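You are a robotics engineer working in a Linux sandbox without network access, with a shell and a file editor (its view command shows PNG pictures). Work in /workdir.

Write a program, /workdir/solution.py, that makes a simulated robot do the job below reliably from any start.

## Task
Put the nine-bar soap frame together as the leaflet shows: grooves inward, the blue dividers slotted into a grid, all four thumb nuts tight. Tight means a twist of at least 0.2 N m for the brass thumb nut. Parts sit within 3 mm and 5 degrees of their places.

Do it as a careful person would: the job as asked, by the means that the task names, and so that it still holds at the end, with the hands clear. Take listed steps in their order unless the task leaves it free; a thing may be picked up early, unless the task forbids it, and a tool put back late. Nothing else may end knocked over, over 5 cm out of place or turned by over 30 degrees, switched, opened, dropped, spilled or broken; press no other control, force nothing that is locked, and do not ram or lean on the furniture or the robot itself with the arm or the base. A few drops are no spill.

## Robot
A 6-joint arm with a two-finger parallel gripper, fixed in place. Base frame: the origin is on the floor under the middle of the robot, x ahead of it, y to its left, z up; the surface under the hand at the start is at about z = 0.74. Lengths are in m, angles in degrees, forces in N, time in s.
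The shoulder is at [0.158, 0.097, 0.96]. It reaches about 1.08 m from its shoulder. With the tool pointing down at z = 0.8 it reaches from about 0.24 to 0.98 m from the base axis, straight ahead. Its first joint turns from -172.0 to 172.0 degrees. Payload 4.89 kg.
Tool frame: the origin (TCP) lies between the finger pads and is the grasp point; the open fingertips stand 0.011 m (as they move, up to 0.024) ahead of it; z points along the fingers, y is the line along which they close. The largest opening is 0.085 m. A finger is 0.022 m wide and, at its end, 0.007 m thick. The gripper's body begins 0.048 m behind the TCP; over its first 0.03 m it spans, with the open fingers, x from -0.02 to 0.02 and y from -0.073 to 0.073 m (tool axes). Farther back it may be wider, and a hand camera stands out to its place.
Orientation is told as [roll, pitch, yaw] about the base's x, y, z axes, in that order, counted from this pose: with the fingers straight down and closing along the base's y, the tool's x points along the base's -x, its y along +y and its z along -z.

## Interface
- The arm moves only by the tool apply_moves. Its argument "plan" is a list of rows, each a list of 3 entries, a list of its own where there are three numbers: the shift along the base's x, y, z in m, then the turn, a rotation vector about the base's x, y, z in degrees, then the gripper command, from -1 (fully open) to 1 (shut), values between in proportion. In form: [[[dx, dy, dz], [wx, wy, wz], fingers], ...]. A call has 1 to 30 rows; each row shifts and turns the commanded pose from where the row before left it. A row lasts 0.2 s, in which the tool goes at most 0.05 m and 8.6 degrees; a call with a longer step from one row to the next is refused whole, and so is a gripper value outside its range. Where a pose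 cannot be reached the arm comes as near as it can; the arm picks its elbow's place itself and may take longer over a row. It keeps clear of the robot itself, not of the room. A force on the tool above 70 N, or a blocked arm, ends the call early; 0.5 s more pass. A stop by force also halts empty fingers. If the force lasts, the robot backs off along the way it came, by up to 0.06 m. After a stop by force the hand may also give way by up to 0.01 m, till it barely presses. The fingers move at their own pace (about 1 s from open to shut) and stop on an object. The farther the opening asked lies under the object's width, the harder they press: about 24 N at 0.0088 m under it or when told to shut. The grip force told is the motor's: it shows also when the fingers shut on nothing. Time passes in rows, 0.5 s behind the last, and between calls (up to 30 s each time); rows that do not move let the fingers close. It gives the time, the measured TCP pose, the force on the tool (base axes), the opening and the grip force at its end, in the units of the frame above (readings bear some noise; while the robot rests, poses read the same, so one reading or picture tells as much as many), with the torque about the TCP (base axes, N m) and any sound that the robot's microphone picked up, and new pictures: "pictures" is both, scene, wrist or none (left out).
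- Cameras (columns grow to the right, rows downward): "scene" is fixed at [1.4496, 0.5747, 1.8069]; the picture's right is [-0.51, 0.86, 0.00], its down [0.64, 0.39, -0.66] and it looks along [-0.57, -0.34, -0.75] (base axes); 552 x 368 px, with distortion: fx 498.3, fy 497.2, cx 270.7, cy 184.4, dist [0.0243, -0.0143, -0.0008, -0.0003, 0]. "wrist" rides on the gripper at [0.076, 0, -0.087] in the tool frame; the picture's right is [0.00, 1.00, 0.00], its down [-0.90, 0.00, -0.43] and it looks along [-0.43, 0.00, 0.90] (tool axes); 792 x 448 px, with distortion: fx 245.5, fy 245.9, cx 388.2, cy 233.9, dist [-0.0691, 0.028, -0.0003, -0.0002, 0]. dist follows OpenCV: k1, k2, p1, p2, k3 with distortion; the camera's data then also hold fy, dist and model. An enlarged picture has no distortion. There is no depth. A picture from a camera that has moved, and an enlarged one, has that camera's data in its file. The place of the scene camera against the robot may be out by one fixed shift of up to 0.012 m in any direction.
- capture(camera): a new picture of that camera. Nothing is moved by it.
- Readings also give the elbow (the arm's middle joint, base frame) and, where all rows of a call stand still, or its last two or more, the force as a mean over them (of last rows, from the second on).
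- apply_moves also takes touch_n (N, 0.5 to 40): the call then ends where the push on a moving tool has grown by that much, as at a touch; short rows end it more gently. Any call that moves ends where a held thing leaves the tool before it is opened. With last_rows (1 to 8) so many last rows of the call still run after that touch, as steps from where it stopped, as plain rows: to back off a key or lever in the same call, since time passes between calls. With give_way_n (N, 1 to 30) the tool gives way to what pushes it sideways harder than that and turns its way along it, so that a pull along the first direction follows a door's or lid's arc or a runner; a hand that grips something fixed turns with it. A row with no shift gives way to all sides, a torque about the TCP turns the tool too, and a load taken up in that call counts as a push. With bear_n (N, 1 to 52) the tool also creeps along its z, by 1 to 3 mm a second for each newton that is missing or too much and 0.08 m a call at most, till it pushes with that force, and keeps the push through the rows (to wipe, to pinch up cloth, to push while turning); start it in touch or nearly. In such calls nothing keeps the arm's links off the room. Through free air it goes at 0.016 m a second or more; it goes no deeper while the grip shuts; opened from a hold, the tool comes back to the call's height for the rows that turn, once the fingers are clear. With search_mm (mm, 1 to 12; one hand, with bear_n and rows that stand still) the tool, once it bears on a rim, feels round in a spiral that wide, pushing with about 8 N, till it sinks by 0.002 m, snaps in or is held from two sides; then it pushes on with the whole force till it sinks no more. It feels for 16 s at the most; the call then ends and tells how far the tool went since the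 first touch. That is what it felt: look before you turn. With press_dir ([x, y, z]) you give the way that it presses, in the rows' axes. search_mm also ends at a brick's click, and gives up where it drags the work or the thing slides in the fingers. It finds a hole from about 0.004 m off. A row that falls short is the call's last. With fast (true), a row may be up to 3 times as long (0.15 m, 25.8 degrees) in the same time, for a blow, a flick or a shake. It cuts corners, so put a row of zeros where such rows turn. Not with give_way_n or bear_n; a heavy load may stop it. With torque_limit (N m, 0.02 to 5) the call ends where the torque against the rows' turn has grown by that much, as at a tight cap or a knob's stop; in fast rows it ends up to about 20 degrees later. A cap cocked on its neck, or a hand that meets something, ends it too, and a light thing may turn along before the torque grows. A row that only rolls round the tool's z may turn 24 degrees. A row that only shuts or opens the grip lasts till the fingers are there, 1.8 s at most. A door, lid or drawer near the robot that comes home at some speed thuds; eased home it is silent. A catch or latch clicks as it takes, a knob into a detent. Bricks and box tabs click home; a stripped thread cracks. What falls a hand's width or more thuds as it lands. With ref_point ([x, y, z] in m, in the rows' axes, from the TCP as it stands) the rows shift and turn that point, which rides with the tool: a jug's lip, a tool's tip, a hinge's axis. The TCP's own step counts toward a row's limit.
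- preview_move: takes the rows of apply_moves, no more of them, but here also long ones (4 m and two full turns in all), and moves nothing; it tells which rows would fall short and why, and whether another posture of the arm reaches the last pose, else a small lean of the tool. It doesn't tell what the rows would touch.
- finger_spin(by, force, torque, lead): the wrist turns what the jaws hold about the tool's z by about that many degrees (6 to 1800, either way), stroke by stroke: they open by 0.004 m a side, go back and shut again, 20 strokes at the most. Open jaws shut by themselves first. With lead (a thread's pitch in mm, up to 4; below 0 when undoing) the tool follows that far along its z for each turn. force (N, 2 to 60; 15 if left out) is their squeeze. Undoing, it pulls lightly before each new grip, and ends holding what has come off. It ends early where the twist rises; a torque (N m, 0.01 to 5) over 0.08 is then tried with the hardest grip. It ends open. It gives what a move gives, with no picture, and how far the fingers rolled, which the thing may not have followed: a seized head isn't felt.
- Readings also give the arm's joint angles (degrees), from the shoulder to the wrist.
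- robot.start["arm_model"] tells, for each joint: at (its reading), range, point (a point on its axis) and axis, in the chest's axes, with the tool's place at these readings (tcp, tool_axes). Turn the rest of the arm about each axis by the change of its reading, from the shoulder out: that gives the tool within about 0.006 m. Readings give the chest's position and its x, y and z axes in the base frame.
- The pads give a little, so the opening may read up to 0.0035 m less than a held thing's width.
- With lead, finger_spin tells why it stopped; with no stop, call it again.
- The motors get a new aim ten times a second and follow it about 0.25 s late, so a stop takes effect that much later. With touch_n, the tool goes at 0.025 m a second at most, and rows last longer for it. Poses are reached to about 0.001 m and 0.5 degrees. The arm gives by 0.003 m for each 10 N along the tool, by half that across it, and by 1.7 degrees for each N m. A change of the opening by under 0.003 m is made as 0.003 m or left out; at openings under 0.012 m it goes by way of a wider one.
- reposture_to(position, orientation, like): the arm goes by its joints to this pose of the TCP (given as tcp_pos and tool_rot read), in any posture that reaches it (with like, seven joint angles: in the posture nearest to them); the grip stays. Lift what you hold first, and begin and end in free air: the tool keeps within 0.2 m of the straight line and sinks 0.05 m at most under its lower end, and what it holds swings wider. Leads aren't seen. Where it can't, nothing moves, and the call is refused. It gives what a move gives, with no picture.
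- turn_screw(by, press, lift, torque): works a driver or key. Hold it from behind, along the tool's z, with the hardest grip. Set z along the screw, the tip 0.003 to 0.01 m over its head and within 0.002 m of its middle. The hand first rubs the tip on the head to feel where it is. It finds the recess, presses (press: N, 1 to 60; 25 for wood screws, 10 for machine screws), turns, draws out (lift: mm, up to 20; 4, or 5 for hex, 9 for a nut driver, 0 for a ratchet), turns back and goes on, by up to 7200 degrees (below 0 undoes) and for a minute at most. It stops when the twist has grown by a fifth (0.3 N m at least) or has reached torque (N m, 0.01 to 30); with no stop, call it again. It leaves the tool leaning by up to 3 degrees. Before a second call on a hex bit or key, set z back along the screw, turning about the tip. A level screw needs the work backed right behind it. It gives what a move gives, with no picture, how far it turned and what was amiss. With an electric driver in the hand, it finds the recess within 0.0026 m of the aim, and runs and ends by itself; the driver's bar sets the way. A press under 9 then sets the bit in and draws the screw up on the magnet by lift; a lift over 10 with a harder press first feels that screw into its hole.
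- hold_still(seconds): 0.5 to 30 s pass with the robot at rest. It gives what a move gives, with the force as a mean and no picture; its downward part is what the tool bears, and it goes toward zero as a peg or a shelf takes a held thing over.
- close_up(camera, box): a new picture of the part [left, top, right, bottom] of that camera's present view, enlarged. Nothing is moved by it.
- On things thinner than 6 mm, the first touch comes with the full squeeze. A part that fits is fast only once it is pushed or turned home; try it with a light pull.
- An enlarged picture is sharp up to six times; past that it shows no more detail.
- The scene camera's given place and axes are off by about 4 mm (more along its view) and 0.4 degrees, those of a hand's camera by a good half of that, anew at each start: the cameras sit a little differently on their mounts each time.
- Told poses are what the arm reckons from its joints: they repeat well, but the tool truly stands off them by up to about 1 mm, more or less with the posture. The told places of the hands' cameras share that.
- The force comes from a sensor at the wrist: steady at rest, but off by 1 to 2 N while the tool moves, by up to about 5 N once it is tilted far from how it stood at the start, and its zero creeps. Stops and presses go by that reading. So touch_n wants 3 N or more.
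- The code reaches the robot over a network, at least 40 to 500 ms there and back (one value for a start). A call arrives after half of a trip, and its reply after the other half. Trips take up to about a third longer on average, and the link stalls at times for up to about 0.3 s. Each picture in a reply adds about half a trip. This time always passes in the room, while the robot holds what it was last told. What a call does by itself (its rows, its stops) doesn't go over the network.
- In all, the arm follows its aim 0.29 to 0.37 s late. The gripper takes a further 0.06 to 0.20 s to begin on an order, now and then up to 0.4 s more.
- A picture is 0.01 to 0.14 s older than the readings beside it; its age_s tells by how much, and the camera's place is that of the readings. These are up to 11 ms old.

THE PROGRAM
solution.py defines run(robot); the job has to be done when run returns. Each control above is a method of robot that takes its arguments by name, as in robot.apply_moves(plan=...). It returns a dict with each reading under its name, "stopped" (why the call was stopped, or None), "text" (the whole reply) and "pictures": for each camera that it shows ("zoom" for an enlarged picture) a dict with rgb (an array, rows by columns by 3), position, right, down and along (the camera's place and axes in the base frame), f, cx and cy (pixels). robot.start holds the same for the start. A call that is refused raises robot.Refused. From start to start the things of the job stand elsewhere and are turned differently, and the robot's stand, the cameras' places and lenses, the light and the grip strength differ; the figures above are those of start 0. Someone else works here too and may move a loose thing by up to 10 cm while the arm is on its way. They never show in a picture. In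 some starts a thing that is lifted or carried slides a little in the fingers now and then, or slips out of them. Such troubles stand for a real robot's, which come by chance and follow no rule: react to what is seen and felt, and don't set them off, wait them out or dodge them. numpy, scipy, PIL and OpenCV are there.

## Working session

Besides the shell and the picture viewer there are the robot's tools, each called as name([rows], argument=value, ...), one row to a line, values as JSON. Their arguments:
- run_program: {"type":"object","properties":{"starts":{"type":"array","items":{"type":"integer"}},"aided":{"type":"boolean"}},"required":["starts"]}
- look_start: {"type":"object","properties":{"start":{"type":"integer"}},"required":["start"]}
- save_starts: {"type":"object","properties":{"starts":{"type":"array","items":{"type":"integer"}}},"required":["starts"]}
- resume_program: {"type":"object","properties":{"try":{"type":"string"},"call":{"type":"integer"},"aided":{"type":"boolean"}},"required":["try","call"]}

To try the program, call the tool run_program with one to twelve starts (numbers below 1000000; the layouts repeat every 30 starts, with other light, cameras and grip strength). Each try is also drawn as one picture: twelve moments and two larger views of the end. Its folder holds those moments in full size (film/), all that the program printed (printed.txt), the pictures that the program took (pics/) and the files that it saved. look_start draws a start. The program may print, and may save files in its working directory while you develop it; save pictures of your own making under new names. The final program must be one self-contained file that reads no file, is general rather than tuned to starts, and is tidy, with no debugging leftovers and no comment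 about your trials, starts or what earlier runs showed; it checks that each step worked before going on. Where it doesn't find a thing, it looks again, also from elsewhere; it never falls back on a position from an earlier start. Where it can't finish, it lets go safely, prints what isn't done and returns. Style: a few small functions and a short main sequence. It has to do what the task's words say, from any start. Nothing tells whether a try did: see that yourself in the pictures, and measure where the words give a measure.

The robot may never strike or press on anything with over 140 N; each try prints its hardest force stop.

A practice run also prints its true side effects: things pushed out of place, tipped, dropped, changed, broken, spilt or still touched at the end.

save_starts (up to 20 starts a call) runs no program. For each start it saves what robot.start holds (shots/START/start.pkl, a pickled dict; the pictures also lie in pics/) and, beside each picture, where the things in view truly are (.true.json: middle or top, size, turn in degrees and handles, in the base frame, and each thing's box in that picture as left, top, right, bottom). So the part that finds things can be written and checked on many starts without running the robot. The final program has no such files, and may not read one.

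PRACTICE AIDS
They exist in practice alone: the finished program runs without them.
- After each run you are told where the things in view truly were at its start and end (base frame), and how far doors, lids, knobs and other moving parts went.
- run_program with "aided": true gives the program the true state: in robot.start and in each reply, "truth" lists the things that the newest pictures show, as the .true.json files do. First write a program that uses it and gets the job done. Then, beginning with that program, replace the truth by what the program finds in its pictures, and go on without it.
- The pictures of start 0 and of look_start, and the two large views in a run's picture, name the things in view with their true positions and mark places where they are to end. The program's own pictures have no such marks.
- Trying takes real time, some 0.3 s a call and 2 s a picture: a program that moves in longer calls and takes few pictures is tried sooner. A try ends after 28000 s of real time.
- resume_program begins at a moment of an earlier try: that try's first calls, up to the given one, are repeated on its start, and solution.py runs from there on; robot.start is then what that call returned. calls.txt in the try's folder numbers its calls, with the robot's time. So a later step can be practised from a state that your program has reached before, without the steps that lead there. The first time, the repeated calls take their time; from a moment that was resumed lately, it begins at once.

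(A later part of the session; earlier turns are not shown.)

run_program(starts=[94,95,96,97,98,99,100,101,102,103,104,105])

```text
start 94: the program ran to its end; ended at 1659 s after 460 calls; force stops 0; side effects: none; picture: runs/038_start94/film.png
truly, at the start (base frame, m): frame base middle [0.79, 0.047, 0.779], turned 180.0 degrees; long wall middle [1.001, 0.067, 0.765], turned 92.0 degrees; end wall middle [0.857, -0.106, 0.765], turned -1.0 degrees; long divider strip middle [0.596, 0.051, 0.78], turned -99.0 degrees; short divider strip middle [0.53, 0.062, 0.78], turned -99.0 degrees; long wall middle [1.076, 0.061, 0.765], turned 76.0 degrees; end wall middle [0.579, -0.124, 0.765], turned -8.0 degrees; long divider strip middle [0.562, 0.057, 0.78], turned -99.0 degrees; short divider strip middle [0.496, 0.067, 0.78], turned -99.0 degrees; brass thumb nut middle [0.768, 0.198, 0.748], turned -169.0 degrees; brass thumb nut middle [0.701, 0.208, 0.748], turned 100.0 degrees; brass thumb nut middle [0.853, 0.206, 0.748], turned 1.0 degrees; brass thumb nut middle [0.581, 0.231, 0.748], turned 140.0 degrees; leaflet middle [0.789, -0.287, 0.873], turned 173.0 degrees; divider holder middle [0.546, 0.059, 0.752], turned 171.0 degrees
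truly, at the end (base frame, m): frame base middle [0.79, 0.047, 0.779], turned 180.0 degrees; long wall middle [0.79, -0.041, 0.781], turned 0.0 degrees; end wall middle [0.904, 0.046, 0.781], turned 90.0 degrees; long divider strip middle [0.791, 0.073, 0.788], turned 0.0 degrees; short divider strip middle [0.756, 0.048, 0.788], turned -90.0 degrees; long wall middle [0.791, 0.135, 0.781], turned 180.0 degrees; end wall middle [0.678, 0.048, 0.781], turned -90.0 degrees; long divider strip middle [0.791, 0.021, 0.788], turned 180.0 degrees; short divider strip middle [0.826, 0.048, 0.788], turned -90.0 degrees; brass thumb nut middle [0.659, 0.136, 0.814], turned 163.0 degrees; brass thumb nut middle [0.921, -0.041, 0.814], turned -61.0 degrees; brass thumb nut middle [0.921, 0.135, 0.814], turned -33.0 degrees; brass thumb nut middle [0.659, -0.04, 0.814], turned 79.0 degrees; divider holder middle [0.548, 0.059, 0.752], turned 171.0 degrees; leaflet middle [0.789, -0.287, 0.873], turned 173.0 degrees
Trouble: the arm was stopped on its way: stopped in row 6: the held thing left the tool; the commanded pose is now the measured one
Trouble: the arm was stopped on its way: stopped in row 23: the held thing left the tool; the commanded pose is now the measured one
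The frame is together, and all four thumb nuts are tight.

start 95: the program ran to its end; ended at 1502 s after 422 calls; force stops 0; side effects: none; picture: runs/038_start95/film.png
truly, at the start (base frame, m): frame base middle [0.756, -0.099, 0.779], turned 179.0 degrees; long wall middle [0.941, -0.094, 0.765], turned 90.0 degrees; end wall middle [0.979, -0.201, 0.765], turned -91.0 degrees; long divider strip middle [0.546, -0.098, 0.78], turned -90.0 degrees; short divider strip middle [0.479, -0.098, 0.78], turned -90.0 degrees; long wall middle [1.061, -0.116, 0.765], turned 109.0 degrees; end wall middle [0.521, -0.25, 0.765], turned -3.0 degrees; long divider strip middle [0.512, -0.098, 0.78], turned -90.0 degrees; short divider strip middle [0.445, -0.098, 0.78], turned -90.0 degrees; brass thumb nut middle [0.719, 0.066, 0.748], turned -41.0 degrees; brass thumb nut middle [0.713, -0.248, 0.748], turned 172.0 degrees; brass thumb nut middle [0.564, 0.048, 0.748], turned -140.0 degrees; brass thumb nut middle [0.628, 0.061, 0.748], turned -100.0 degrees; leaflet middle [0.694, -0.395, 0.873], turned 178.0 degrees; divider holder middle [0.495, -0.098, 0.752], turned -180.0 degrees
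truly, at the end (base frame, m): frame base middle [0.756, -0.099, 0.779], turned 179.0 degrees; long wall middle [0.755, -0.188, 0.781], turned -1.0 degrees; end wall middle [0.644, -0.098, 0.781], turned -91.0 degrees; long divider strip middle [0.757, -0.126, 0.788], turned 179.0 degrees; short divider strip middle [0.722, -0.1, 0.788], turned -91.0 degrees; long wall middle [0.758, -0.012, 0.781], turned 179.0 degrees; end wall middle [0.869, -0.103, 0.781], turned 89.0 degrees; long divider strip middle [0.758, -0.075, 0.788], turned 179.0 degrees; short divider strip middle [0.792, -0.101, 0.788], turned -91.0 degrees; brass thumb nut middle [0.885, -0.19, 0.814], turned -92.0 degrees; brass thumb nut middle [0.623, -0.185, 0.814], turned 140.0 degrees; brass thumb nut middle [0.889, -0.014, 0.814], turned -126.0 degrees; brass thumb nut middle [0.627, -0.009, 0.814], turned -123.0 degrees; leaflet middle [0.694, -0.395, 0.873], turned 178.0 degrees; divider holder middle [0.497, -0.098, 0.752], turned 180.0 degrees; rose clay soap bar middle [1.181, -0.02, 0.77], turned 178.0 degrees
The frame is together, and all four thumb nuts are tight.

start 96: the program ran to its end; ended at 1505 s after 376 calls; force stops 0; side effects: none; picture: runs/038_start96/film.png
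truly, at the start (base frame, m): frame base middle [0.795, 0.003, 0.779], turned -175.0 degrees; long wall middle [1.002, -0.016, 0.765], turned 92.0 degrees; end wall middle [0.839, -0.181, 0.765], turned -21.0 degrees; long divider strip middle [0.58, -0.007, 0.78], turned -81.0 degrees; short divider strip middle [0.514, -0.018, 0.78], turned -81.0 degrees; long wall middle [1.054, 0.029, 0.765], turned 87.0 degrees; end wall middle [0.649, -0.18, 0.765], turned -158.0 degrees; long divider strip middle [0.546, -0.013, 0.78], turned -81.0 degrees; short divider strip middle [0.48, -0.024, 0.78], turned -81.0 degrees; brass thumb nut middle [0.831, 0.178, 0.748], turned 92.0 degrees; brass thumb nut middle [0.895, 0.17, 0.748], turned 93.0 degrees; brass thumb nut middle [0.568, 0.151, 0.748], turned -60.0 degrees; brass thumb nut middle [0.639, 0.153, 0.748], turned 118.0 degrees; divider holder middle [0.53, -0.015, 0.752], turned -171.0 degrees
truly, at the end (base frame, m): frame base middle [0.795, 0.003, 0.779], turned -175.0 degrees; long wall middle [0.803, -0.085, 0.781], turned 5.0 degrees; end wall middle [0.908, 0.012, 0.781], turned 95.0 degrees; long divider strip middle [0.794, 0.029, 0.788], turned 5.0 degrees; short divider strip middle [0.76, -0.001, 0.788], turned -85.0 degrees; long wall middle [0.788, 0.091, 0.781], turned -175.0 degrees; end wall middle [0.684, -0.006, 0.781], turned -85.0 degrees; long divider strip middle [0.798, -0.023, 0.788], turned 5.0 degrees; short divider strip middle [0.83, 0.006, 0.788], turned -85.0 degrees; brass thumb nut middle [0.933, -0.074, 0.814], turned 4.0 degrees; brass thumb nut middle [0.918, 0.101, 0.814], turned 66.0 degrees; brass thumb nut middle [0.671, -0.096, 0.814], turned -108.0 degrees; brass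 thumb nut middle [0.657, 0.08, 0.814], turned 87.0 degrees; divider holder middle [0.531, -0.015, 0.752], turned -170.0 degrees; leaflet middle [0.788, -0.346, 0.873], turned -179.0 degrees
The frame is together, and all four thumb nuts are tight.

start 97: the program ran to its end; ended at 1496 s after 375 calls; force stops 0; side effects: none; picture: runs/038_start97/film.png
truly, at the start (base frame, m): frame base middle [0.817, 0.056, 0.779], turned -169.0 degrees; long wall middle [1.033, 0.042, 0.765], turned -94.0 degrees; end wall middle [0.913, -0.113, 0.765], turned 5.0 degrees; long divider strip middle [0.588, -0.036, 0.78], turned -79.0 degrees; short divider strip middle [0.523, -0.049, 0.78], turned -79.0 degrees; long wall middle [1.106, -0.024, 0.765], turned -83.0 degrees; end wall middle [0.729, -0.127, 0.765], turned -22.0 degrees; long divider strip middle [0.555, -0.043, 0.78], turned -79.0 degrees; short divider strip middle [0.489, -0.056, 0.78], turned -79.0 degrees; brass thumb nut middle [0.527, 0.1, 0.748], turned 43.0 degrees; brass thumb nut middle [0.823, 0.22, 0.748], turned 88.0 degrees; brass thumb nut middle [0.606, 0.184, 0.748], turned -74.0 degrees; brass thumb nut middle [0.475, 0.201, 0.748], turned -35.0 degrees; divider holder middle [0.538, -0.046, 0.752], turned -169.0 degrees
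truly, at the end (base frame, m): frame base middle [0.817, 0.056, 0.779], turned -169.0 degrees; long wall middle [0.835, -0.031, 0.781], turned 11.0 degrees; end wall middle [0.929, 0.076, 0.781], turned 101.0 degrees; long divider strip middle [0.823, 0.03, 0.788], turned -169.0 degrees; short divider strip middle [0.784, 0.049, 0.788], turned -79.0 degrees; long wall middle [0.802, 0.142, 0.781], turned -169.0 degrees; end wall middle [0.707, 0.035, 0.781], turned -79.0 degrees; long divider strip middle [0.813, 0.081, 0.788], turned -170.0 degrees; short divider strip middle [0.853, 0.062, 0.788], turned -79.0 degrees; brass thumb nut middle [0.705, -0.055, 0.814], turned 5.0 degrees; brass thumb nut middle [0.93, 0.167, 0.814], turned 39.0 degrees; brass thumb nut middle [0.672, 0.118, 0.814], turned -56.0 degrees; brass thumb nut middle [0.962, -0.006, 0.814], turned -41.0 degrees; leaflet middle [0.829, -0.302, 0.873], turned -176.0 degrees; divider holder middle [0.54, -0.046, 0.752], turned -170.0 degrees; rose clay soap bar middle [1.231, 0.13, 0.77], turned 178.0 degrees
The frame is together, and all four thumb nuts are tight.

start 98: the program ran to its end; ended at 2494 s after 794 calls; force stops 0; side effects: none; picture: runs/038_start98/film.png
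truly, at the start (base frame, m): frame base middle [0.707, -0.115, 0.779], turned -180.0 degrees; long wall middle [1.005, -0.1, 0.765], turned 84.0 degrees; end wall middle [0.777, -0.26, 0.765], turned 0.0 degrees; long divider strip middle [0.526, -0.15, 0.78], turned -93.0 degrees; short divider strip middle [0.459, -0.146, 0.78], turned -93.0 degrees; long wall middle [0.934, -0.169, 0.765], turned 89.0 degrees; end wall middle [0.656, -0.308, 0.765], turned 177.0 degrees; long divider strip middle [0.492, -0.148, 0.78], turned -93.0 degrees; short divider strip middle [0.425, -0.144, 0.78], turned -93.0 degrees; brass thumb nut middle [0.586, 0.025, 0.748], turned 104.0 degrees; brass thumb nut middle [0.81, 0.024, 0.748], turned 92.0 degrees; brass thumb nut middle [0.44, -0.005, 0.748], turned -109.0 degrees; brass thumb nut middle [0.759, 0.035, 0.748], turned -57.0 degrees; divider holder middle [0.475, -0.147, 0.752], turned 177.0 degrees
truly, at the end (base frame, m): frame base middle [0.706, -0.114, 0.779], turned -179.0 degrees; long wall middle [0.705, -0.026, 0.781], turned -179.0 degrees; end wall middle [0.819, -0.113, 0.781], turned 91.0 degrees; long divider strip middle [0.706, -0.089, 0.788], turned 1.0 degrees; short divider strip middle [0.671, -0.115, 0.788], turned -89.0 degrees; long wall middle [0.708, -0.203, 0.781], turned 1.0 degrees; end wall middle [0.594, -0.116, 0.781], turned -89.0 degrees; long divider strip middle [0.707, -0.14, 0.788], turned 1.0 degrees; short divider strip middle [0.741, -0.114, 0.788], turned -89.0 degrees; brass thumb nut middle [0.574, -0.028, 0.814], turned 82.0 degrees; brass thumb nut middle [0.814, 0.039, 0.751], turned 52.0 degrees; brass thumb nut middle [0.576, -0.204, 0.814], turned -148.0 degrees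; brass thumb nut middle [0.836, -0.025, 0.814], turned -101.0 degrees; leaflet middle [0.74, -0.445, 0.873], turned 177.0 degrees; divider holder middle [0.477, -0.147, 0.752], turned 178.0 degrees
Trouble: the long wall is no longer in the hand
Trouble: the arm was stopped on its way: stopped in row 5: the held thing left the tool; the commanded pose is now the measured one
Trouble: the thumb nut is no longer in the hand
Trouble: the thumb nut lay where it could not be grasped
Trouble: the thumb nut lay where it could not be grasped
Trouble: no thumb nut is to be seen
Trouble: no thumb nut is to be seen
Trouble: no thumb nut is to be seen
Trouble: no thumb nut is to be seen
Trouble: no thumb nut is to be seen
Stopped: the thumb nuts are not all in place. Not done: the thumb nuts

start 99: the program ran to its end; ended at 1528 s after 410 calls; force stops 0; side effects: none; picture: runs/038_start99/film.png
truly, at the start (base frame, m): frame base middle [0.852, -0.107, 0.779], turned -180.0 degrees; long wall middle [1.049, -0.13, 0.765], turned 93.0 degrees; end wall middle [0.886, -0.326, 0.765], turned -10.0 degrees; long divider strip middle [0.648, -0.105, 0.78], turned -83.0 degrees; short divider strip middle [0.581, -0.112, 0.78], turned -83.0 degrees; long wall middle [1.103, -0.19, 0.765], turned -86.0 degrees; end wall middle [0.685, -0.328, 0.765], turned 164.0 degrees; long divider strip middle [0.614, -0.109, 0.78], turned -83.0 degrees; short divider strip middle [0.547, -0.116, 0.78], turned -83.0 degrees; brass thumb nut middle [0.96, 0.035, 0.748], turned -110.0 degrees; brass thumb nut middle [0.573, 0.042, 0.748], turned 49.0 degrees; brass thumb nut middle [0.646, 0.052, 0.748], turned 24.0 degrees; brass thumb nut middle [0.794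, 0.05, 0.748], turned -64.0 degrees
truly, at the end (base frame, m): frame base middle [0.809, -0.107, 0.779], turned -179.0 degrees; long wall middle [0.809, -0.194, 0.781], turned 1.0 degrees; end wall middle [0.695, -0.107, 0.781], turned -89.0 degrees; long divider strip middle [0.808, -0.08, 0.788], turned 0.0 degrees; short divider strip middle [0.773, -0.107, 0.788], turned -89.0 degrees; long wall middle [0.807, -0.019, 0.781], turned -179.0 degrees; end wall middle [0.921, -0.105, 0.781], turned 91.0 degrees; long divider strip middle [0.809, -0.132, 0.788], turned 1.0 degrees; short divider strip middle [0.844, -0.106, 0.788], turned -89.0 degrees; brass thumb nut middle [0.939, -0.018, 0.814], turned -139.0 degrees; brass thumb nut middle [0.941, -0.194, 0.814], turned 8.0 degrees; brass thumb nut middle [0.677, -0.02, 0.814], turned -17.0 degrees; brass thumb nut middle [0.679, -0.196, 0.814], turned -127.0 degrees; divider holder middle [0.596, -0.109, 0.752], turned -178.0 degrees; leaflet middle [0.884, -0.478, 0.873], turned 180.0 degrees
Trouble: the thumb nut is no longer where it was seen
The frame is together, and all four thumb nuts are tight.

start 100: the program ran to its end; ended at 1629 s after 402 calls; force stops 0; side effects: none; picture: runs/038_start100/film.png
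truly, at the start (base frame, m): frame base middle [0.653, 0.29, 0.779], turned 134.0 degrees; long wall middle [0.539, 0.442, 0.765], turned -140.0 degrees; end wall middle [0.81, 0.403, 0.765], turned 129.0 degrees; long divider strip middle [0.77, 0.133, 0.78], turned 48.0 degrees; short divider strip middle [0.819, 0.088, 0.78], turned 48.0 degrees; long wall middle [0.521, 0.531, 0.765], turned -132.0 degrees; end wall middle [0.763, 0.36, 0.765], turned 136.0 degrees; long divider strip middle [0.795, 0.11, 0.78], turned 48.0 degrees; short divider strip middle [0.844, 0.065, 0.78], turned 48.0 degrees; brass thumb nut middle [0.341, 0.452, 0.748], turned 143.0 degrees; brass thumb nut middle [0.645, 0.041, 0.748], turned -32.0 degrees; brass thumb nut middle [0.543, 0.188, 0.748], turned 56.0 degrees; brass thumb nut middle [0.689, 0.001, 0.748], turned -136.0 degrees; divider holder middle [0.807, 0.098, 0.752], turned -42.0 degrees
truly, at the end (base frame, m): frame base middle [0.653, 0.29, 0.779], turned 134.0 degrees; long wall middle [0.717, 0.351, 0.781], turned 134.0 degrees; end wall middle [0.732, 0.209, 0.781], turned 44.0 degrees; long divider strip middle [0.673, 0.309, 0.788], turned 134.0 degrees; short divider strip middle [0.679, 0.265, 0.788], turned 44.0 degrees; long wall middle [0.59, 0.23, 0.781], turned -46.0 degrees; end wall middle [0.575, 0.372, 0.781], turned -136.0 degrees; long divider strip middle [0.636, 0.273, 0.788], turned 134.0 degrees; short divider strip middle [0.63, 0.316, 0.788], turned 44.0 degrees; brass thumb nut middle [0.626, 0.446, 0.814], turned 134.0 degrees; brass thumb nut middle [0.808, 0.257, 0.814], turned -37.0 degrees; brass thumb nut middle [0.681, 0.135, 0.814], turned 13.0 degrees; brass thumb nut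 middle [0.499, 0.324, 0.814], turned -142.0 degrees; divider holder middle [0.805, 0.1, 0.752], turned -42.0 degrees; leaflet middle [0.912, 0.521, 0.873], turned -47.0 degrees
The frame is together, and all four thumb nuts are tight.

start 101: the program ran to its end; ended at 1837 s after 484 calls; force stops 0; side effects: none; picture: runs/038_start101/film.png
truly, at the start (base frame, m): frame base middle [0.726, -0.046, 0.779], turned -180.0 degrees; long wall middle [0.948, -0.056, 0.765], turned 97.0 degrees; end wall middle [1.096, -0.075, 0.765], turned -78.0 degrees; long divider strip middle [0.521, -0.076, 0.78], turned -85.0 degrees; short divider strip middle [0.455, -0.081, 0.78], turned -85.0 degrees; long wall middle [1.01, -0.142, 0.765], turned -87.0 degrees; end wall middle [0.689, -0.207, 0.765], turned 2.0 degrees; long divider strip middle [0.488, -0.079, 0.78], turned -85.0 degrees; short divider strip middle [0.421, -0.084, 0.78], turned -85.0 degrees; brass thumb nut middle [0.489, 0.081, 0.748], turned 164.0 degrees; brass thumb nut middle [0.903, 0.123, 0.748], turned 162.0 degrees; brass thumb nut middle [0.82, 0.118, 0.748], turned -77.0 degrees; brass thumb nut middle [0.439, 0.059, 0.748], turned 170.0 degrees; divider holder middle [0.471, -0.08, 0.752], turned -175.0 degrees; leaflet middle [0.746, -0.403, 0.873], turned 171.0 degrees
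truly, at the end (base frame, m): frame base middle [0.726, -0.045, 0.779], turned -180.0 degrees; long wall middle [0.726, -0.133, 0.781], turned 0.0 degrees; end wall middle [0.614, -0.045, 0.781], turned -90.0 degrees; long divider strip middle [0.727, -0.019, 0.788], turned 0.0 degrees; short divider strip middle [0.692, -0.045, 0.788], turned -90.0 degrees; long wall middle [0.726, 0.043, 0.781], turned -180.0 degrees; end wall middle [0.839, -0.045, 0.781], turned 90.0 degrees; long divider strip middle [0.727, -0.071, 0.788], turned 0.0 degrees; short divider strip middle [0.761, -0.044, 0.788], turned -90.0 degrees; brass thumb nut middle [0.594, 0.042, 0.814], turned 138.0 degrees; brass thumb nut middle [0.857, -0.132, 0.814], turned 91.0 degrees; brass thumb nut middle [0.856, 0.044, 0.814], turned -145.0 degrees; brass thumb nut middle [0.595, -0.134, 0.814], turned -179.0 degrees; divider holder middle [0.473, -0.08, 0.752], turned -176.0 degrees; leaflet middle [0.746, -0.403, 0.873], turned 171.0 degrees
Trouble: the long wall is no longer in the hand
Trouble: the end wall is no longer in the hand
The frame is together, and all four thumb nuts are tight.

start 102: the program ran to its end; ended at 1626 s after 461 calls; force stops 0; side effects: none; picture: runs/038_start102/film.png
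truly, at the start (base frame, m): frame base middle [0.726, 0.035, 0.779], turned -179.0 degrees; long wall middle [0.941, 0.055, 0.765], turned 102.0 degrees; end wall middle [0.901, -0.139, 0.765], turned -162.0 degrees; long divider strip middle [0.528, 0.017, 0.78], turned -88.0 degrees; short divider strip middle [0.461, 0.015, 0.78], turned -88.0 degrees; long wall middle [1.107, 0.02, 0.765], turned 91.0 degrees; end wall middle [0.706, -0.132, 0.765], turned -20.0 degrees; long divider strip middle [0.494, 0.016, 0.78], turned -88.0 degrees; short divider strip middle [0.427, 0.014, 0.78], turned -88.0 degrees; brass thumb nut middle [0.832, 0.226, 0.748], turned 88.0 degrees; brass thumb nut middle [0.774, 0.186, 0.748], turned -131.0 degrees; brass thumb nut middle [0.447, 0.178, 0.748], turned -26.0 degrees; brass thumb nut middle [0.635, 0.184, 0.748], turned -47.0 degrees; divider holder middle [0.477, 0.016, 0.752], turned -178.0 degrees
truly, at the end (base frame, m): frame base middle [0.726, 0.036, 0.779], turned -179.0 degrees; long wall middle [0.729, -0.052, 0.781], turned 2.0 degrees; end wall middle [0.839, 0.039, 0.781], turned 92.0 degrees; long divider strip middle [0.726, 0.062, 0.788], turned 2.0 degrees; short divider strip middle [0.691, 0.035, 0.788], turned -88.0 degrees; long wall middle [0.724, 0.124, 0.781], turned -179.0 degrees; end wall middle [0.614, 0.033, 0.781], turned -89.0 degrees; long divider strip middle [0.727, 0.01, 0.788], turned -178.0 degrees; short divider strip middle [0.762, 0.038, 0.788], turned -88.0 degrees; brass thumb nut middle [0.859, -0.049, 0.814], turned 46.0 degrees; brass thumb nut middle [0.854, 0.127, 0.814], turned -159.0 degrees; brass thumb nut middle [0.597, -0.056, 0.814], turned -76.0 degrees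; brass thumb nut middle [0.592, 0.12, 0.814], turned -74.0 degrees; divider holder middle [0.479, 0.016, 0.752], turned -178.0 degrees; leaflet middle [0.694, -0.294, 0.873], turned -178.0 degrees
Trouble: the end wall is no longer in the hand
The frame is together, and all four thumb nuts are tight.

start 103: the program ran to its end; ended at 1727 s after 433 calls; force stops 0; side effects: none; picture: runs/038_start103/film.png
truly, at the start (base frame, m): frame base middle [0.69, -0.003, 0.779], turned 180.0 degrees; long wall middle [0.89, 0.002, 0.765], turned 90.0 degrees; end wall middle [0.756, -0.155, 0.765], turned -8.0 degrees; long divider strip middle [0.481, -0.048, 0.78], turned -83.0 degrees; short divider strip middle [0.415, -0.056, 0.78], turned -83.0 degrees; long wall middle [0.965, 0.013, 0.765], turned -96.0 degrees; end wall middle [0.822, -0.228, 0.765], turned 174.0 degrees; long divider strip middle [0.448, -0.052, 0.78], turned -83.0 degrees; short divider strip middle [0.381, -0.06, 0.78], turned -83.0 degrees; brass thumb nut middle [0.779, 0.149, 0.748], turned 96.0 degrees; brass thumb nut middle [0.843, 0.141, 0.748], turned 144.0 degrees; brass thumb nut middle [0.694, 0.144, 0.748], turned 129.0 degrees; brass thumb nut middle [0.514, 0.133, 0.748], turned -135.0 degrees; divider holder middle [0.431, -0.054, 0.752], turned -173.0 degrees
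truly, at the end (base frame, m): frame base middle [0.69, -0.003, 0.779], turned 180.0 degrees; long wall middle [0.69, -0.091, 0.781], turned 0.0 degrees; end wall middle [0.803, -0.004, 0.781], turned 90.0 degrees; long divider strip middle [0.691, 0.023, 0.788], turned -1.0 degrees; short divider strip middle [0.655, -0.003, 0.788], turned -90.0 degrees; long wall middle [0.691, 0.085, 0.781], turned 180.0 degrees; end wall middle [0.578, -0.002, 0.781], turned -90.0 degrees; long divider strip middle [0.69, -0.03, 0.788], turned -1.0 degrees; short divider strip middle [0.725, -0.003, 0.788], turned -90.0 degrees; brass thumb nut middle [0.558, -0.091, 0.814], turned 21.0 degrees; brass thumb nut middle [0.821, 0.084, 0.814], turned 103.0 degrees; brass thumb nut middle [0.82, -0.092, 0.814], turned 86.0 degrees; brass thumb nut middle [0.559, 0.085, 0.814], turned 176.0 degrees; divider holder middle [0.433, -0.054, 0.752], turned -173.0 degrees; leaflet middle [0.664, -0.367, 0.873], turned -178.0 degrees
Trouble: the arm was stopped on its way: stopped in row 5: the held thing left the tool; the commanded pose is now the measured one
Trouble: the thumb nut is no longer in the hand
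The frame is together, and all four thumb nuts are tight.

start 104: the program ran to its end; ended at 1680 s after 413 calls; force stops 0; side effects: none; picture: runs/038_start104/film.png
truly, at the start (base frame, m): frame base middle [0.729, 0.095, 0.779], turned -177.0 degrees; long wall middle [0.941, 0.14, 0.765], turned 96.0 degrees; end wall middle [0.879, -0.072, 0.765], turned 4.0 degrees; long divider strip middle [0.524, 0.105, 0.78], turned -85.0 degrees; short divider strip middle [0.457, 0.099, 0.78], turned -85.0 degrees; long wall middle [1.047, 0.104, 0.765], turned 70.0 degrees; end wall middle [0.694, -0.068, 0.765], turned -9.0 degrees; long divider strip middle [0.49, 0.102, 0.78], turned -85.0 degrees; short divider strip middle [0.423, 0.096, 0.78], turned -85.0 degrees; brass thumb nut middle [0.551, 0.25, 0.748], turned -63.0 degrees; brass thumb nut middle [0.825, 0.263, 0.748], turned -61.0 degrees; brass thumb nut middle [0.682, 0.268, 0.748], turned 80.0 degrees; brass thumb nut middle [0.73, 0.257, 0.748], turned 96.0 degrees; leaflet middle [0.678, -0.246, 0.873], turned -170.0 degrees; divider holder middle [0.473, 0.1, 0.752], turned -175.0 degrees
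truly, at the end (base frame, m): frame base middle [0.729, 0.095, 0.779], turned -177.0 degrees; long wall middle [0.733, 0.007, 0.781], turned 3.0 degrees; end wall middle [0.842, 0.101, 0.781], turned 92.0 degrees; long divider strip middle [0.729, 0.122, 0.788], turned 3.0 degrees; short divider strip middle [0.694, 0.095, 0.788], turned -87.0 degrees; long wall middle [0.725, 0.184, 0.781], turned -177.0 degrees; end wall middle [0.616, 0.091, 0.781], turned -88.0 degrees; long divider strip middle [0.73, 0.07, 0.788], turned 3.0 degrees; short divider strip middle [0.765, 0.098, 0.788], turned -88.0 degrees; brass thumb nut middle [0.602, 0.001, 0.814], turned -85.0 degrees; brass thumb nut middle [0.855, 0.19, 0.814], turned -100.0 degrees; brass thumb nut middle [0.864, 0.014, 0.814], turned 37.0 degrees; brass thumb nut middle [0.594, 0.177, 0.814], turned 54.0 degrees; divider holder middle [0.475, 0.101, 0.752], turned -175.0 degrees; leaflet middle [0.678, -0.246, 0.873], turned -170.0 degrees
Trouble: the end wall is no longer in the hand
Trouble: the thumb nut is no longer where it was seen
The frame is together, and all four thumb nuts are tight.

start 105: the program ran to its end; ended at 1391 s after 361 calls; force stops 0; side effects: none; picture: runs/038_start105/film.png
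truly, at the start (base frame, m): frame base middle [0.782, 0.005, 0.779], turned -178.0 degrees; long wall middle [1.01, 0.029, 0.765], turned 90.0 degrees; end wall middle [0.893, -0.137, 0.765], turned 6.0 degrees; long divider strip middle [0.586, -0.015, 0.78], turned -87.0 degrees; short divider strip middle [0.52, -0.019, 0.78], turned -87.0 degrees; long wall middle [1.098, 0.017, 0.765], turned 95.0 degrees; end wall middle [0.763, -0.2, 0.765], turned -175.0 degrees; long divider strip middle [0.552, -0.017, 0.78], turned -87.0 degrees; short divider strip middle [0.486, -0.02, 0.78], turned -87.0 degrees; brass thumb nut middle [0.936, 0.157, 0.748], turned -115.0 degrees; brass thumb nut middle [0.733, 0.167, 0.748], turned 43.0 degrees; brass thumb nut middle [0.865, 0.163, 0.748], turned -64.0 degrees; brass thumb nut middle [0.642, 0.146, 0.748], turned -22.0 degrees
truly, at the end (base frame, m): frame base middle [0.781, 0.005, 0.779], turned -178.0 degrees; long wall middle [0.784, -0.083, 0.781], turned 2.0 degrees; end wall middle [0.895, 0.009, 0.781], turned 92.0 degrees; long divider strip middle [0.783, -0.021, 0.788], turned -178.0 degrees; short divider strip middle [0.747, 0.004, 0.788], turned -88.0 degrees; long wall middle [0.779, 0.093, 0.781], turned -178.0 degrees; end wall middle [0.669, 0.002, 0.781], turned -88.0 degrees; long divider strip middle [0.782, 0.031, 0.788], turned 2.0 degrees; short divider strip middle [0.817, 0.006, 0.788], turned -88.0 degrees; brass thumb nut middle [0.909, 0.097, 0.814], turned -151.0 degrees; brass thumb nut middle [0.653, -0.087, 0.814], turned -3.0 degrees; brass thumb nut middle [0.915, -0.078, 0.814], turned -126.0 degrees; brass thumb nut middle [0.648, 0.089, 0.814], turned -52.0 degrees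; divider holder middle [0.538, -0.018, 0.752], turned -178.0 degrees; leaflet middle [0.871, -0.348, 0.873], turned -176.0 degrees
The frame is together, and all four thumb nuts are tight.
```

```bash
cd /workdir/runs/038_start98; ls; ls pics | wc -l; ls pics | grep png | tail -130 | tr '\n' ' '; tail -230 calls.txt | cut -c1-150 | head -120
```

```text
calls.txt
film
film.png
pics
printed.txt
solution.py
558
586_zoom.png 588_zoom.png 590_zoom.png 592_zoom.png 594_zoom.png 597_zoom.png 599_zoom.png 601_zoom.png 603_zoom.png 605_zoom.png 607_zoom.png 609_zoom.png 611_zoom.png 613_zoom.png 615_zoom.png 617_zoom.png 619_zoom.png 621_zoom.png 623_zoom.png 625_zoom.png 627_zoom.png 629_zoom.png 631_zoom.png 633_zoom.png 635_zoom.png 637_zoom.png 639_zoom.png 642_zoom.png 644_zoom.png 646_zoom.png 648_zoom.png 650_zoom.png 652_zoom.png 654_zoom.png 656_zoom.png 658_zoom.png 660_zoom.png 662_zoom.png 664_zoom.png 666_zoom.png 668_zoom.png 670_zoom.png 672_zoom.png 674_zoom.png 676_zoom.png 678_zoom.png 680_zoom.png 682_zoom.png 684_zoom.png 686_zoom.png 689_zoom.png 691_zoom.png 693_zoom.png 695_zoom.png 697_zoom.png 699_zoom.png 701_zoom.png 703_zoom.png 705_zoom.png 707_zoom.png 709_zoom.png 711_zoom.png 713_zoom.png 715_zoom.png 717_zoom.png 719_zoom.png 721_zoom.png 723_zoom.png 725_zoom.png 727_zoom.png 729_zoom.png 731_zoom.png 733_zoom.png 735_zoom.png 738_zoom.png 740_zoom.png 742_zoom.png 744_zoom.png 746_zoom.png 748_zoom.png 750_zoom.png 752_zoom.png 754_zoom.png 756_zoom.png 758_zoom.png 760_zoom.png 762_zoom.png 764_zoom.png 766_zoom.png 768_zoom.png 770_zoom.png 772_zoom.png 774_zoom.png 776_zoom.png 778_zoom.png 780_zoom.png 782_zoom.png 784_zoom.png 786_zoom.png 788_zoom.png 791_zoom.png 793_zoom.png 795_zoom.png 797_zoom.png 799_zoom.png 801_zoom.png 803_zoom.png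 805_zoom.png 807_zoom.png 809_zoom.png 811_zoom.png 813_zoom.png 815_zoom.png 817_zoom.png 819_zoom.png 821_zoom.png 823_zoom.png 825_zoom.png 827_zoom.png 829_zoom.png 831_zoom.png 833_zoom.png 835_zoom.png 837_zoom.png 839_zoom.png 841_zoom.png 843_zoom.png 846_zoom.png 848_zoom.png 850_zoom.png 565 1961.6 s close_up
566 1965.5 s apply_moves
567 1965.9 s close_up
568 1970.3 s apply_moves
569 1970.6 s close_up
570 1975.0 s apply_moves
571 1975.3 s close_up
572 1979.6 s apply_moves
573 1979.9 s close_up
574 1984.3 s apply_moves
575 1984.7 s close_up
576 1989.0 s apply_moves
577 1989.4 s close_up
578 1993.1 s apply_moves
579 1993.5 s close_up
580 1997.9 s apply_moves
581 1998.2 s close_up
582 2002.6 s apply_moves
583 2003.0 s close_up
584 2007.5 s apply_moves
585 2007.8 s close_up
586 2012.2 s apply_moves
587 2012.5 s close_up
588 2017.0 s apply_moves
589 2017.3 s close_up
590 2020.9 s apply_moves
591 2021.3 s close_up
592 2025.7 s apply_moves
593 2026.0 s close_up
594 2030.4 s apply_moves
595 2030.7 s close_up
596 2035.1 s apply_moves
597 2035.5 s close_up
598 2040.0 s apply_moves
599 2040.3 s close_up
600 2044.7 s apply_moves
601 2045.0 s close_up
602 2050.1 s apply_moves
603 2050.5 s close_up
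604 2054.9 s apply_moves
605 2055.3 s close_up
606 2059.7 s apply_moves
607 2060.0 s close_up
608 2062.8 s apply_moves
609 2063.1 s close_up
610 2067.5 s apply_moves
611 2067.9 s close_up
612 2072.3 s apply_moves
613 2072.6 s close_up
614 2076.7 s apply_moves
615 2077.0 s close_up
616 2081.3 s apply_moves
617 2081.7 s close_up
618 2086.1 s apply_moves
619 2086.4 s close_up
620 2090.7 s apply_moves
621 2091.0 s close_up
622 2095.4 s apply_moves
623 2095.8 s close_up
624 2100.2 s apply_moves
625 2100.5 s close_up
626 2104.2 s apply_moves
627 2104.6 s close_up
628 2109.0 s apply_moves
629 2109.3 s close_up
630 2113.8 s apply_moves
631 2114.1 s close_up
632 2118.5 s apply_moves
633 2118.8 s close_up
634 2123.2 s apply_moves
635 2123.6 s close_up
636 2128.0 s apply_moves
637 2128.3 s close_up
638 2131.9 s apply_moves
639 2132.2 s close_up
640 2136.8 s apply_moves
641 2137.1 s close_up
642 2141.5 s apply_moves
643 2141.9 s close_up
644 2146.2 s apply_moves
645 2146.6 s close_up
646 2150.9 s apply_moves
647 2151.3 s close_up
648 2155.7 s apply_moves
649 2156.0 s close_up
650 2161.3 s apply_moves
651 2161.6 s close_up
652 2166.0 s apply_moves
653 2166.3 s close_up
654 2170.8 s apply_moves
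655 2171.1 s close_up
656 2175.3 s apply_moves
657 2175.6 s close_up
658 2180.1 s apply_moves
659 2180.4 s close_up
660 2184.8 s apply_moves
661 2185.1 s close_up
662 2190.1 s apply_moves
663 2190.4 s close_up
664 2194.9 s apply_moves
665 2195.2 s close_up
666 2199.6 s apply_moves
667 2199.9 s close_up
668 2202.7 s apply_moves
669 2203.1 s close_up
670 2207.5 s apply_moves
671 2207.8 s close_up
672 2212.2 s apply_moves
673 2212.6 s close_up
674 2216.8 s apply_moves
675 2217.1 s close_up
676 2221.5 s apply_moves
677 2221.9 s close_up
678 2226.3 s apply_moves
679 2226.6 s close_up
680 2230.9 s apply_moves
681 2231.2 s close_up
682 2235.6 s apply_moves
683 2235.9 s close_up
684 2240.3 s apply_moves
```

View /workdir/runs/038_start98/film.png

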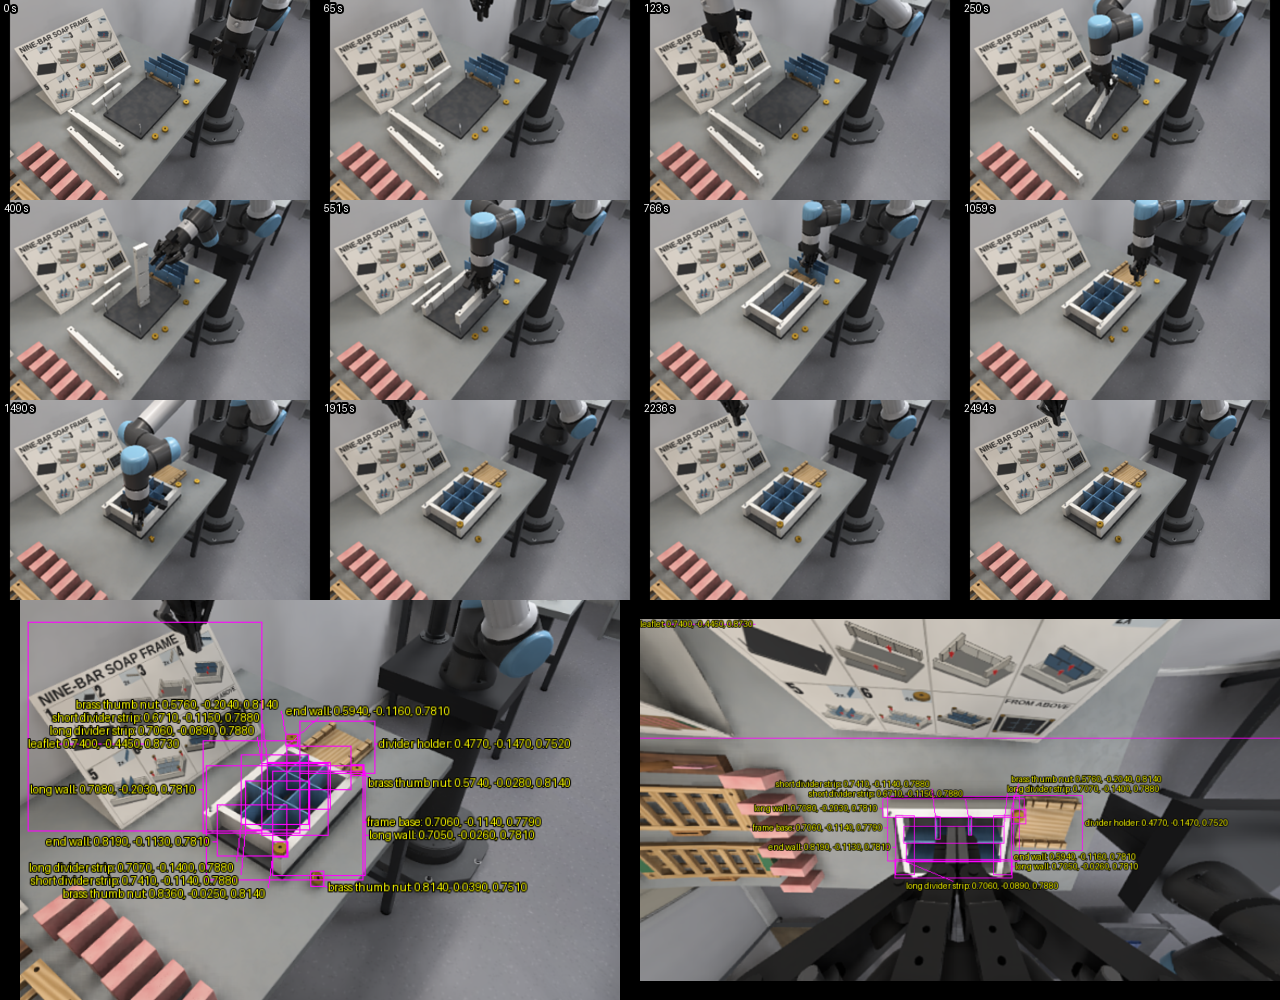

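```bash
cd /workdir/runs/038_start98; awk '{printf "%s:%s:%s ", $1,$2,substr($4,1,1)} ' calls.txt | cut -c4800-7600; echo; ls pics | grep png | awk -F_ '$1>470 && $1<600' | tr '\n' ' '; cat ../../dev/p3b_fallen.py
```

```text
 409:1239.5:a 410:1253.8:f 411:1264.0:f 412:1265.2:a 413:1267.6:a 414:1275.7:a 415:1277.5:a 416:1277.9:c 417:1279.7:a 418:1281.5:a 419:1285.3:a 420:1285.6:c 421:1287.4:a 422:1289.6:a 423:1289.9:c 424:1293.0:a 425:1293.3:c 426:1295.3:a 427:1299.8:a 428:1300.1:c 429:1301.0:c 430:1302.8:a 431:1304.6:a 432:1306.4:a 433:1308.2:a 434:1310.0:a 435:1311.8:a 436:1313.6:a 437:1315.4:a 438:1317.2:a 439:1319.0:a 440:1322.4:a 441:1323.8:a 442:1326.2:a 443:1328.9:a 444:1329.2:c 445:1331.0:a 446:1402.3:f 447:1409.3:a 448:1410.5:a 449:1490.5:f 450:1508.8:f 451:1510.0:a 452:1512.4:a 453:1517.0:a 454:1517.3:c 455:1519.1:a 456:1522.9:a 457:1523.3:c 458:1525.0:a 459:1527.3:a 460:1527.6:c 461:1530.3:a 462:1532.9:a 463:1537.4:a 464:1537.8:c 465:1539.8:a 466:1544.0:a 467:1544.3:c 468:1545.2:c 469:1546.9:a 470:1548.7:a 471:1550.5:a 472:1554.2:a 473:1555.8:a 474:1558.0:a 475:1564.4:a 476:1564.7:c 477:1566.4:a 478:1637.9:f 479:1644.9:a 480:1646.1:a 481:1725.9:f 482:1745.4:f 483:1746.6:a 484:1749.0:a 485:1758.0:a 486:1762.8:a 487:1766.4:a 488:1769.4:a 489:1772.4:a 490:1775.4:a 491:1778.4:a 492:1781.2:a 493:1784.9:a 494:1785.2:c 495:1789.7:a 496:1790.0:c 497:1794.4:a 498:1794.8:c 499:1799.8:a 500:1800.1:c 501:1804.5:a 502:1804.9:c 503:1809.3:a 504:1809.6:c 505:1813.6:a 506:1813.9:c 507:1818.3:a 508:1818.7:c 509:1823.1:a 510:1823.5:c 511:1833.4:a 512:1838.2:a 513:1840.2:a 514:1843.0:a 515:1845.8:a 516:1848.6:a 517:1851.4:a 518:1855.1:a 519:1855.4:c 520:1859.8:a 521:1860.2:c 522:1864.6:a 523:1864.9:c 524:1869.8:a 525:1870.1:c 526:1874.5:a 527:1874.8:c 528:1879.3:a 529:1879.6:c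 530:1883.3:a 531:1883.7:c 532:1888.1:a 533:1888.4:c 534:1892.8:a 535:1893.2:c 536:1896.2:a 537:1896.5:c 538:1901.0:a 539:1901.3:c 540:1905.7:a 541:1906.1:c 542:1910.4:a 543:1910.7:c 544:1915.1:a 545:1915.5:c 546:1919.9:a 547:1920.2:c 548:1924.4:a 549:1924.8:c 550:1929.2:a 551:1929.5:c 552:1933.9:a 553:1934.2:c 554:1939.1:a 555:1939.5:c 556:1943.9:a 557:1944.2:c 558:1948.6:a 559:1948.9:c 560:1951.7:a 561:1952.1:c 562:1956.5:a 563:1956.8:c 564:1961.2:a 565:1961.6:c 566:1965.5:a 567:1965.9:c 568:1970.3:a 569:1970.6:c 570:1975.0:a 571:1975.3:c 572:1979.6:a 573:1979.9:c 574:1984.3:a 575:1984.7:c 576:1989.0:a 577:1989.4:c 578:1993.1:a 579:1993.5:c 580:1997.9:a 581:1998.2:c 582:2002.6:a 583:2003.0:c 584:2007.5:a 585:2007.8:c 586:2012.2:a 587:2012.5:c 588:2017.0:a 589:2017.3:c 590:2020.9:a 591:2021.3:c 592:2025.7:a 593:2026.0:c 594:2030.4:a 595:2030.7:c 596:2035.1:a 597:2035.5:c 598:2040.0:a 599:2040.3:c 600:2044.7:a 601:2045.0:c 602:2050.1:a 603:2050.5:c 604:2054.9:a 605:2055.3:c 606:2059.7:a 607:2060.0:c 608:2062.8:a 609:2063.1:c 610:2067.5:a 611:2067.9:c 612:2072.3:a 613:2072.6:c 614:2076.7:a 615:2077.0:c 616:2081.3:a 617:2081.7:c 618:2086.1:a 619:2086.4:c 620:2090.7:a 621:2091.0:c 622:2095.4:a 623:2095.8:c 624:2

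474_zoom.png 475_zoom.png 490_zoom.png 502_zoom.png 505_zoom.png 508_zoom.png 512_zoom.png 515_zoom.png 516_zoom.png 524_zoom.png 544_zoom.png 546_zoom.png 548_zoom.png 550_zoom.png 552_zoom.png 554_zoom.png 556_zoom.png 559_zoom.png 561_zoom.png 570_zoom.png 572_zoom.png 574_zoom.png 576_zoom.png 578_zoom.png 580_zoom.png 582_zoom.png 584_zoom.png 586_zoom.png 588_zoom.png 590_zoom.png 592_zoom.png 594_zoom.png 597_zoom.png 599_zoom.png # ---------------------------------------------------------------- parts that lie any way

def poses_from(places, axes):
    poses = np.tile(np.eye(4), (len(places), 1, 1))
    poses[:, :3, :3], poses[:, :3, 3] = axes, places
    return poses


def contrast(views, shape, poses, every=4):
    """For each of the poses: how clearly the views show the upper faces of the shape there, from -1 to 1."""
    points, outward, face = (shape.edges[::every, k:k + 3] @ poses[:, :3, :3].transpose(0, 2, 1) for k in (0, 6, 9))
    upper, total = face[..., 2] > TURNED_UP, 0
    for view in views:
        grey = view.image @ np.float32(shape.colours[0])
        inner, outer = (map_coordinates(grey, view.pixels(poses[:, None, :3, 3] + points + step * outward).T[::-1],
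                                        order=1, mode="nearest").T for step in (-1.5 * MM, 1.5 * MM))
        total = total + (inner - outer) / (np.abs(inner - outer) + 15)
    return np.sum(total * upper, axis=1) / np.maximum(upper.sum(axis=1), 1) / len(views)


def line_in_space(views, view, line):
    """The pose of a straight edge that one view shows as if it lay level: where the other views agree most."""
    eye, ends = place_of(view.pose), carry(line.pose, [(-0.06, 0, 0), (0.06, 0, 0)])
    heights = np.array([(z - rise, z + rise) for z in np.arange(TABLE_Z, TABLE_Z + 0.125, 4 * MM)
                        for rise in np.arange(-0.03, 0.031, 3 * MM)])
    ends = eye + (ends - eye) * ((heights - eye[2]) / (ends[:, 2] - eye[2]))[..., None]
    along = unit(ends[:, 1] - ends[:, 0])
    inward = unit(np.cross(UP, along))
    poses = poses_from(ends.mean(axis=1), np.stack([along, inward, np.cross(along, inward)], axis=-1))
    return poses[contrast(views, line.shape, poses, 2).argmax()]


def wall_at_line(views, shape, line):
    """The contrast of the wall that has one of its long upper edges on this line, and that wall."""
    _, width, height = np.multiply(shape.size, MM)
    corners = np.array(list(product([0], (-width / 2, width / 2), (-height, 0))))
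    poses = []
    for roll in (pose(turn=(angle, 0, 0)) for angle in range(-150, 151, 6) if not 0 < abs(angle) < 30):
        corner = max(carry(roll, corners), key=lambda corner: corner[2] - 2 * corner[1])
        poses += [line @ pose((shift, 0, 0) - corner) @ roll for shift in np.arange(-0.06, 0.061, 3 * MM)]
    scores = contrast(views, shape, np.array(poses))
    return scores.max(), Part(shape, poses[scores.argmax()])


def walls_by_lines(views, shape, centre, half, known):
    """Guesses at a wall, from the long straight edges that no known thing explains."""
    length = 0.8 * shape.size[0]
    line = Shape("edge", (length, 2, 2), shape.colours, edge((-length / 2, 0, 0), (length / 2, 0, 0)), 0)
    masks, guesses = [Box(box.pose, box.half + 2 * MM) for box in map(Part.box, known)], []
    for view in views:
        for _, seen in search([view], line, centre, half, 2 * MM, others=masks, yaws=np.arange(0, 360, 1.5), most=10):
            guesses.append(wall_at_line(views, shape, line_in_space(views, view, seen)))
    return [part for _, part in sorted(guesses, key=lambda guess: -guess[0])[:10]]


def tints_in(view, shape, known):
    """The pixels that clearly have a nut's or a divider's colour, those that may, and those of no known such thing."""
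    image = cv2.GaussianBlur(view.image, (0, 0), 1) * view.image.mean() / np.median(view.image, axis=(0, 1))
    yellow, red, light = (image @ np.float32(weights) for weights in ((-1, 2, -1), (1, 0, -1), (1, 1, 1)))
    explained = np.zeros(red.shape, np.uint8)
    for part in known:
        if part.shape is LEAFLET or part.shape.colours == shape.colours:
            corners = view.pixels(part.corners(2.5, (2.5, -2.5 - part.shape.size[2])))
            cv2.fillConvexPoly(explained, cv2.convexHull(np.int32(corners)), 1)
    if shape is NUT:
        brass = np.minimum(yellow, red) > np.maximum(25, 0.085 * light)
        return brass, (red > 22) & (yellow > 0.16 * red), explained == 0
    blue = -red > 0.05 * light + 8
    return blue, blue, cv2.erode(1 - explained, np.ones((3, 3))) > 0


def tinted_spot(views, tints, centre, half, least):
    """The point, at any height, where the views show the most of the tint, if over the least share; or None."""
    best = None
    for z in np.arange(TABLE_Z + 0.002, TABLE_Z + 0.12, 8 * MM):
        points = grid_about(centre, half, 3 * MM, z)
        seen = [cv2.remap(np.float32(clear & unknown), np.float32(view.pixels(points)), None, cv2.INTER_NEAREST)
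                for view, (clear, _, unknown) in zip(views, tints)]
        share = cv2.blur(np.mean(seen, axis=0), (9, 9))
        if share.max() > least:
            best, least = points[np.unravel_index(share.argmax(), share.shape)], share.max()
    return best


def by_outline(views, shape, centre, half, known):
    """The nut or divider whose outline, in all the views, fits an unexplained patch of its colour, and the misfit."""
    tints = [tints_in(view, shape, known) for view in views]
    if (spot := tinted_spot(views, tints, centre, half, 0.15)) is None:
        return None, np.inf
    fan, reaches = compass(24)[:, :2].T, {}
    for view, (_, tinted, unknown) in zip(views, tints):
        patches = cv2.connectedComponents(np.uint8(tinted))[1].T * unknown.T
        if len(pixels := np.argwhere(patches)):
            nearest = pixels[np.linalg.norm(pixels - view.pixels(spot), axis=1).argmin()]
            reaches[view] = (np.argwhere(patches == patches[tuple(nearest)]) @ fan).max(axis=0)
    top = pose((0, 0, shape.size[2] * MM / 2))
    hull = Part(shape, top).corners(0, (0, -shape.size[2])) if shape in DIVIDERS else np.vstack(
        [circle((0, 0, z), radius, 24)[:, :3] for z, radius in ((7.5, 13), (-1.5, 13), (-8, 6))])

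    def misfit(change):
        points = carry(pose(spot + change[:3] * MM, change[3:]), hull)
        return np.concatenate([(view.pixels(points) @ fan).max(axis=0) - reach for view, reach in reaches.items()])

    starts = [change_of(level(0, 0, 0, yaw) @ pose(turn=(roll, 0, 0)))
              for yaw in range(-180, 180, 60) for roll in (25, 80, 140)]
    best = min((least_squares(misfit, start, loss="cauchy", f_scale=2, max_nfev=60) for start in starts),
               key=lambda found: found.cost)
    note('outline', round(best.cost), best.x)  #DBG
    return Part(shape, pose(spot + best.x[:3] * MM, best.x[3:]) @ top), best.cost


def fit_freely(views, part, others):
    """Fits a part that lies any way, and scores the fit.

    How a standing divider leans can't be told from its narrow top. What counts with a divider are its ends and slots.
    """
    on_edge = part.shape in DIVIDERS and abs(part.pose[2, 1]) < TURNED_UP
    match = fit(views, [part], (5, 5, 5, 0.01 if on_edge else 8, 4, 4), 5 * MM, others)
    return (match[-1] if part.shape in DIVIDERS else match.min()) + contrast(views, part.shape, part.pose[None], 1)[0]


def stray_bar(views, shape, centre, half, known):
    """A wall or divider that lies any way, or None. A divider's outline counts for more than its top alone."""
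    guesses = [(0, part) for _, part in search(views, shape, centre, half, 2 * MM, most=4)]
    if shape in WALLS:
        guesses += [(0, part) for part in walls_by_lines(views, shape, centre, half, known)]
    elif outlined := by_outline(views, shape, centre, half, known)[0]:
        guesses += [(0.15, outlined.flipped((roll, 0, 0))) for roll in (0, 180)]
    boxes, best, least = [part.box() for part in known], None, 1.2
    for bonus, part in guesses:
        score, points = bonus + fit_freely(views, part, boxes), part.box().surface(8 * MM)
        is_free = all(box.distance(points).min() > -6 * MM and part.box().distance(place_of(box.pose)) > 0
                      for box in boxes)
        if score > least and is_free and points[:, 2].min() > TABLE_Z - 10 * MM:
            best, least = part, score
    note('stray', shape.name, round(least, 2), best and (best.middle(), turn_of(best.pose)))  #DBG
    return best


def stray_nut(views, centre, half, known, surely):
    """A thumb nut that lies any way, or None. Its upper face tells which way up it is; on its side, its outline."""
    outlined, misfit = by_outline(views, NUT, centre, half, known)
    if not outlined:
        return None
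    for start in (pose(outlined.middle() + 8 * MM * UP), outlined.pose):
        ways = [Part(NUT, start), Part(NUT, start @ pose((0, 0, -10 * MM), (0, 180, 0)))]
        matches = [fit(views, [way], (5, 5, 5, 0.01, 0.01, 0.01), 5 * MM, [part.box() for part in known]).mean()
                   for way in ways]
        note('stray nut', np.array(matches))  #DBG
        if max(matches) > GOOD_MATCH:
            return ways[1] if matches[1] > matches[0] + 0.1 else ways[0]
    return None if surely and misfit > 450 else outlined


def stray_part(views, shape, centre, half, known, surely=False):
    if shape is NUT:
        return stray_nut(views, centre, half, known, surely)
    return stray_bar(views, shape, centre, half, known)


def as_it_fell(views, wall, before):
    """A wall that lies on its side, with the grooves where they are seen, and turned the least from its pose before."""
    wall = wall if wall.pose[2, 1] > 0 else wall.flipped((180, 0, 0))
    face = wall.box().pose @ pose((0, wall.shape.size[1] * MM / 2, 0), (-90, 0, 0))
    strip = carry(face, grid_about((0, 0), 45 * MM, MM, 0)[30:61])
    shade = np.mean([from_above(view, strip) for view in views], axis=(0, 1, 3))
    note('grooves', np.min(shade / gaussian_filter1d(shade, 5)))  #DBG
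    wall = wall if np.min(shade / gaussian_filter1d(shade, 5)) < 0.95 else wall.flipped((180, 0, 0))
    return max(wall, wall.flipped((0, 180, 0)), key=lambda way: np.sum(way.pose[:3, :3] * before[:3, :3]))


def come_to_rest(part):
    """Sets a part that was found to lie nearly flat on the table or on the base exactly so."""
    points, middle = part.corners(0, (0, -part.shape.size[2])), part.middle()
    axis = np.abs(part.pose[2, :3]).argmax()
    turn = np.degrees(np.cross(part.pose[:3, axis] * np.sign(part.pose[2, axis]), UP))
    for floor in (TABLE_Z, TABLE_Z + BASE.rest * MM):
        motion = pose((*middle[:2], floor + part.shape.size[axis] * MM / 2), turn) @ pose(-middle)
        if np.linalg.norm(carry(motion, points) - points, axis=1).max() < 3.5 * MM:
            part.pose = motion @ part.pose
```

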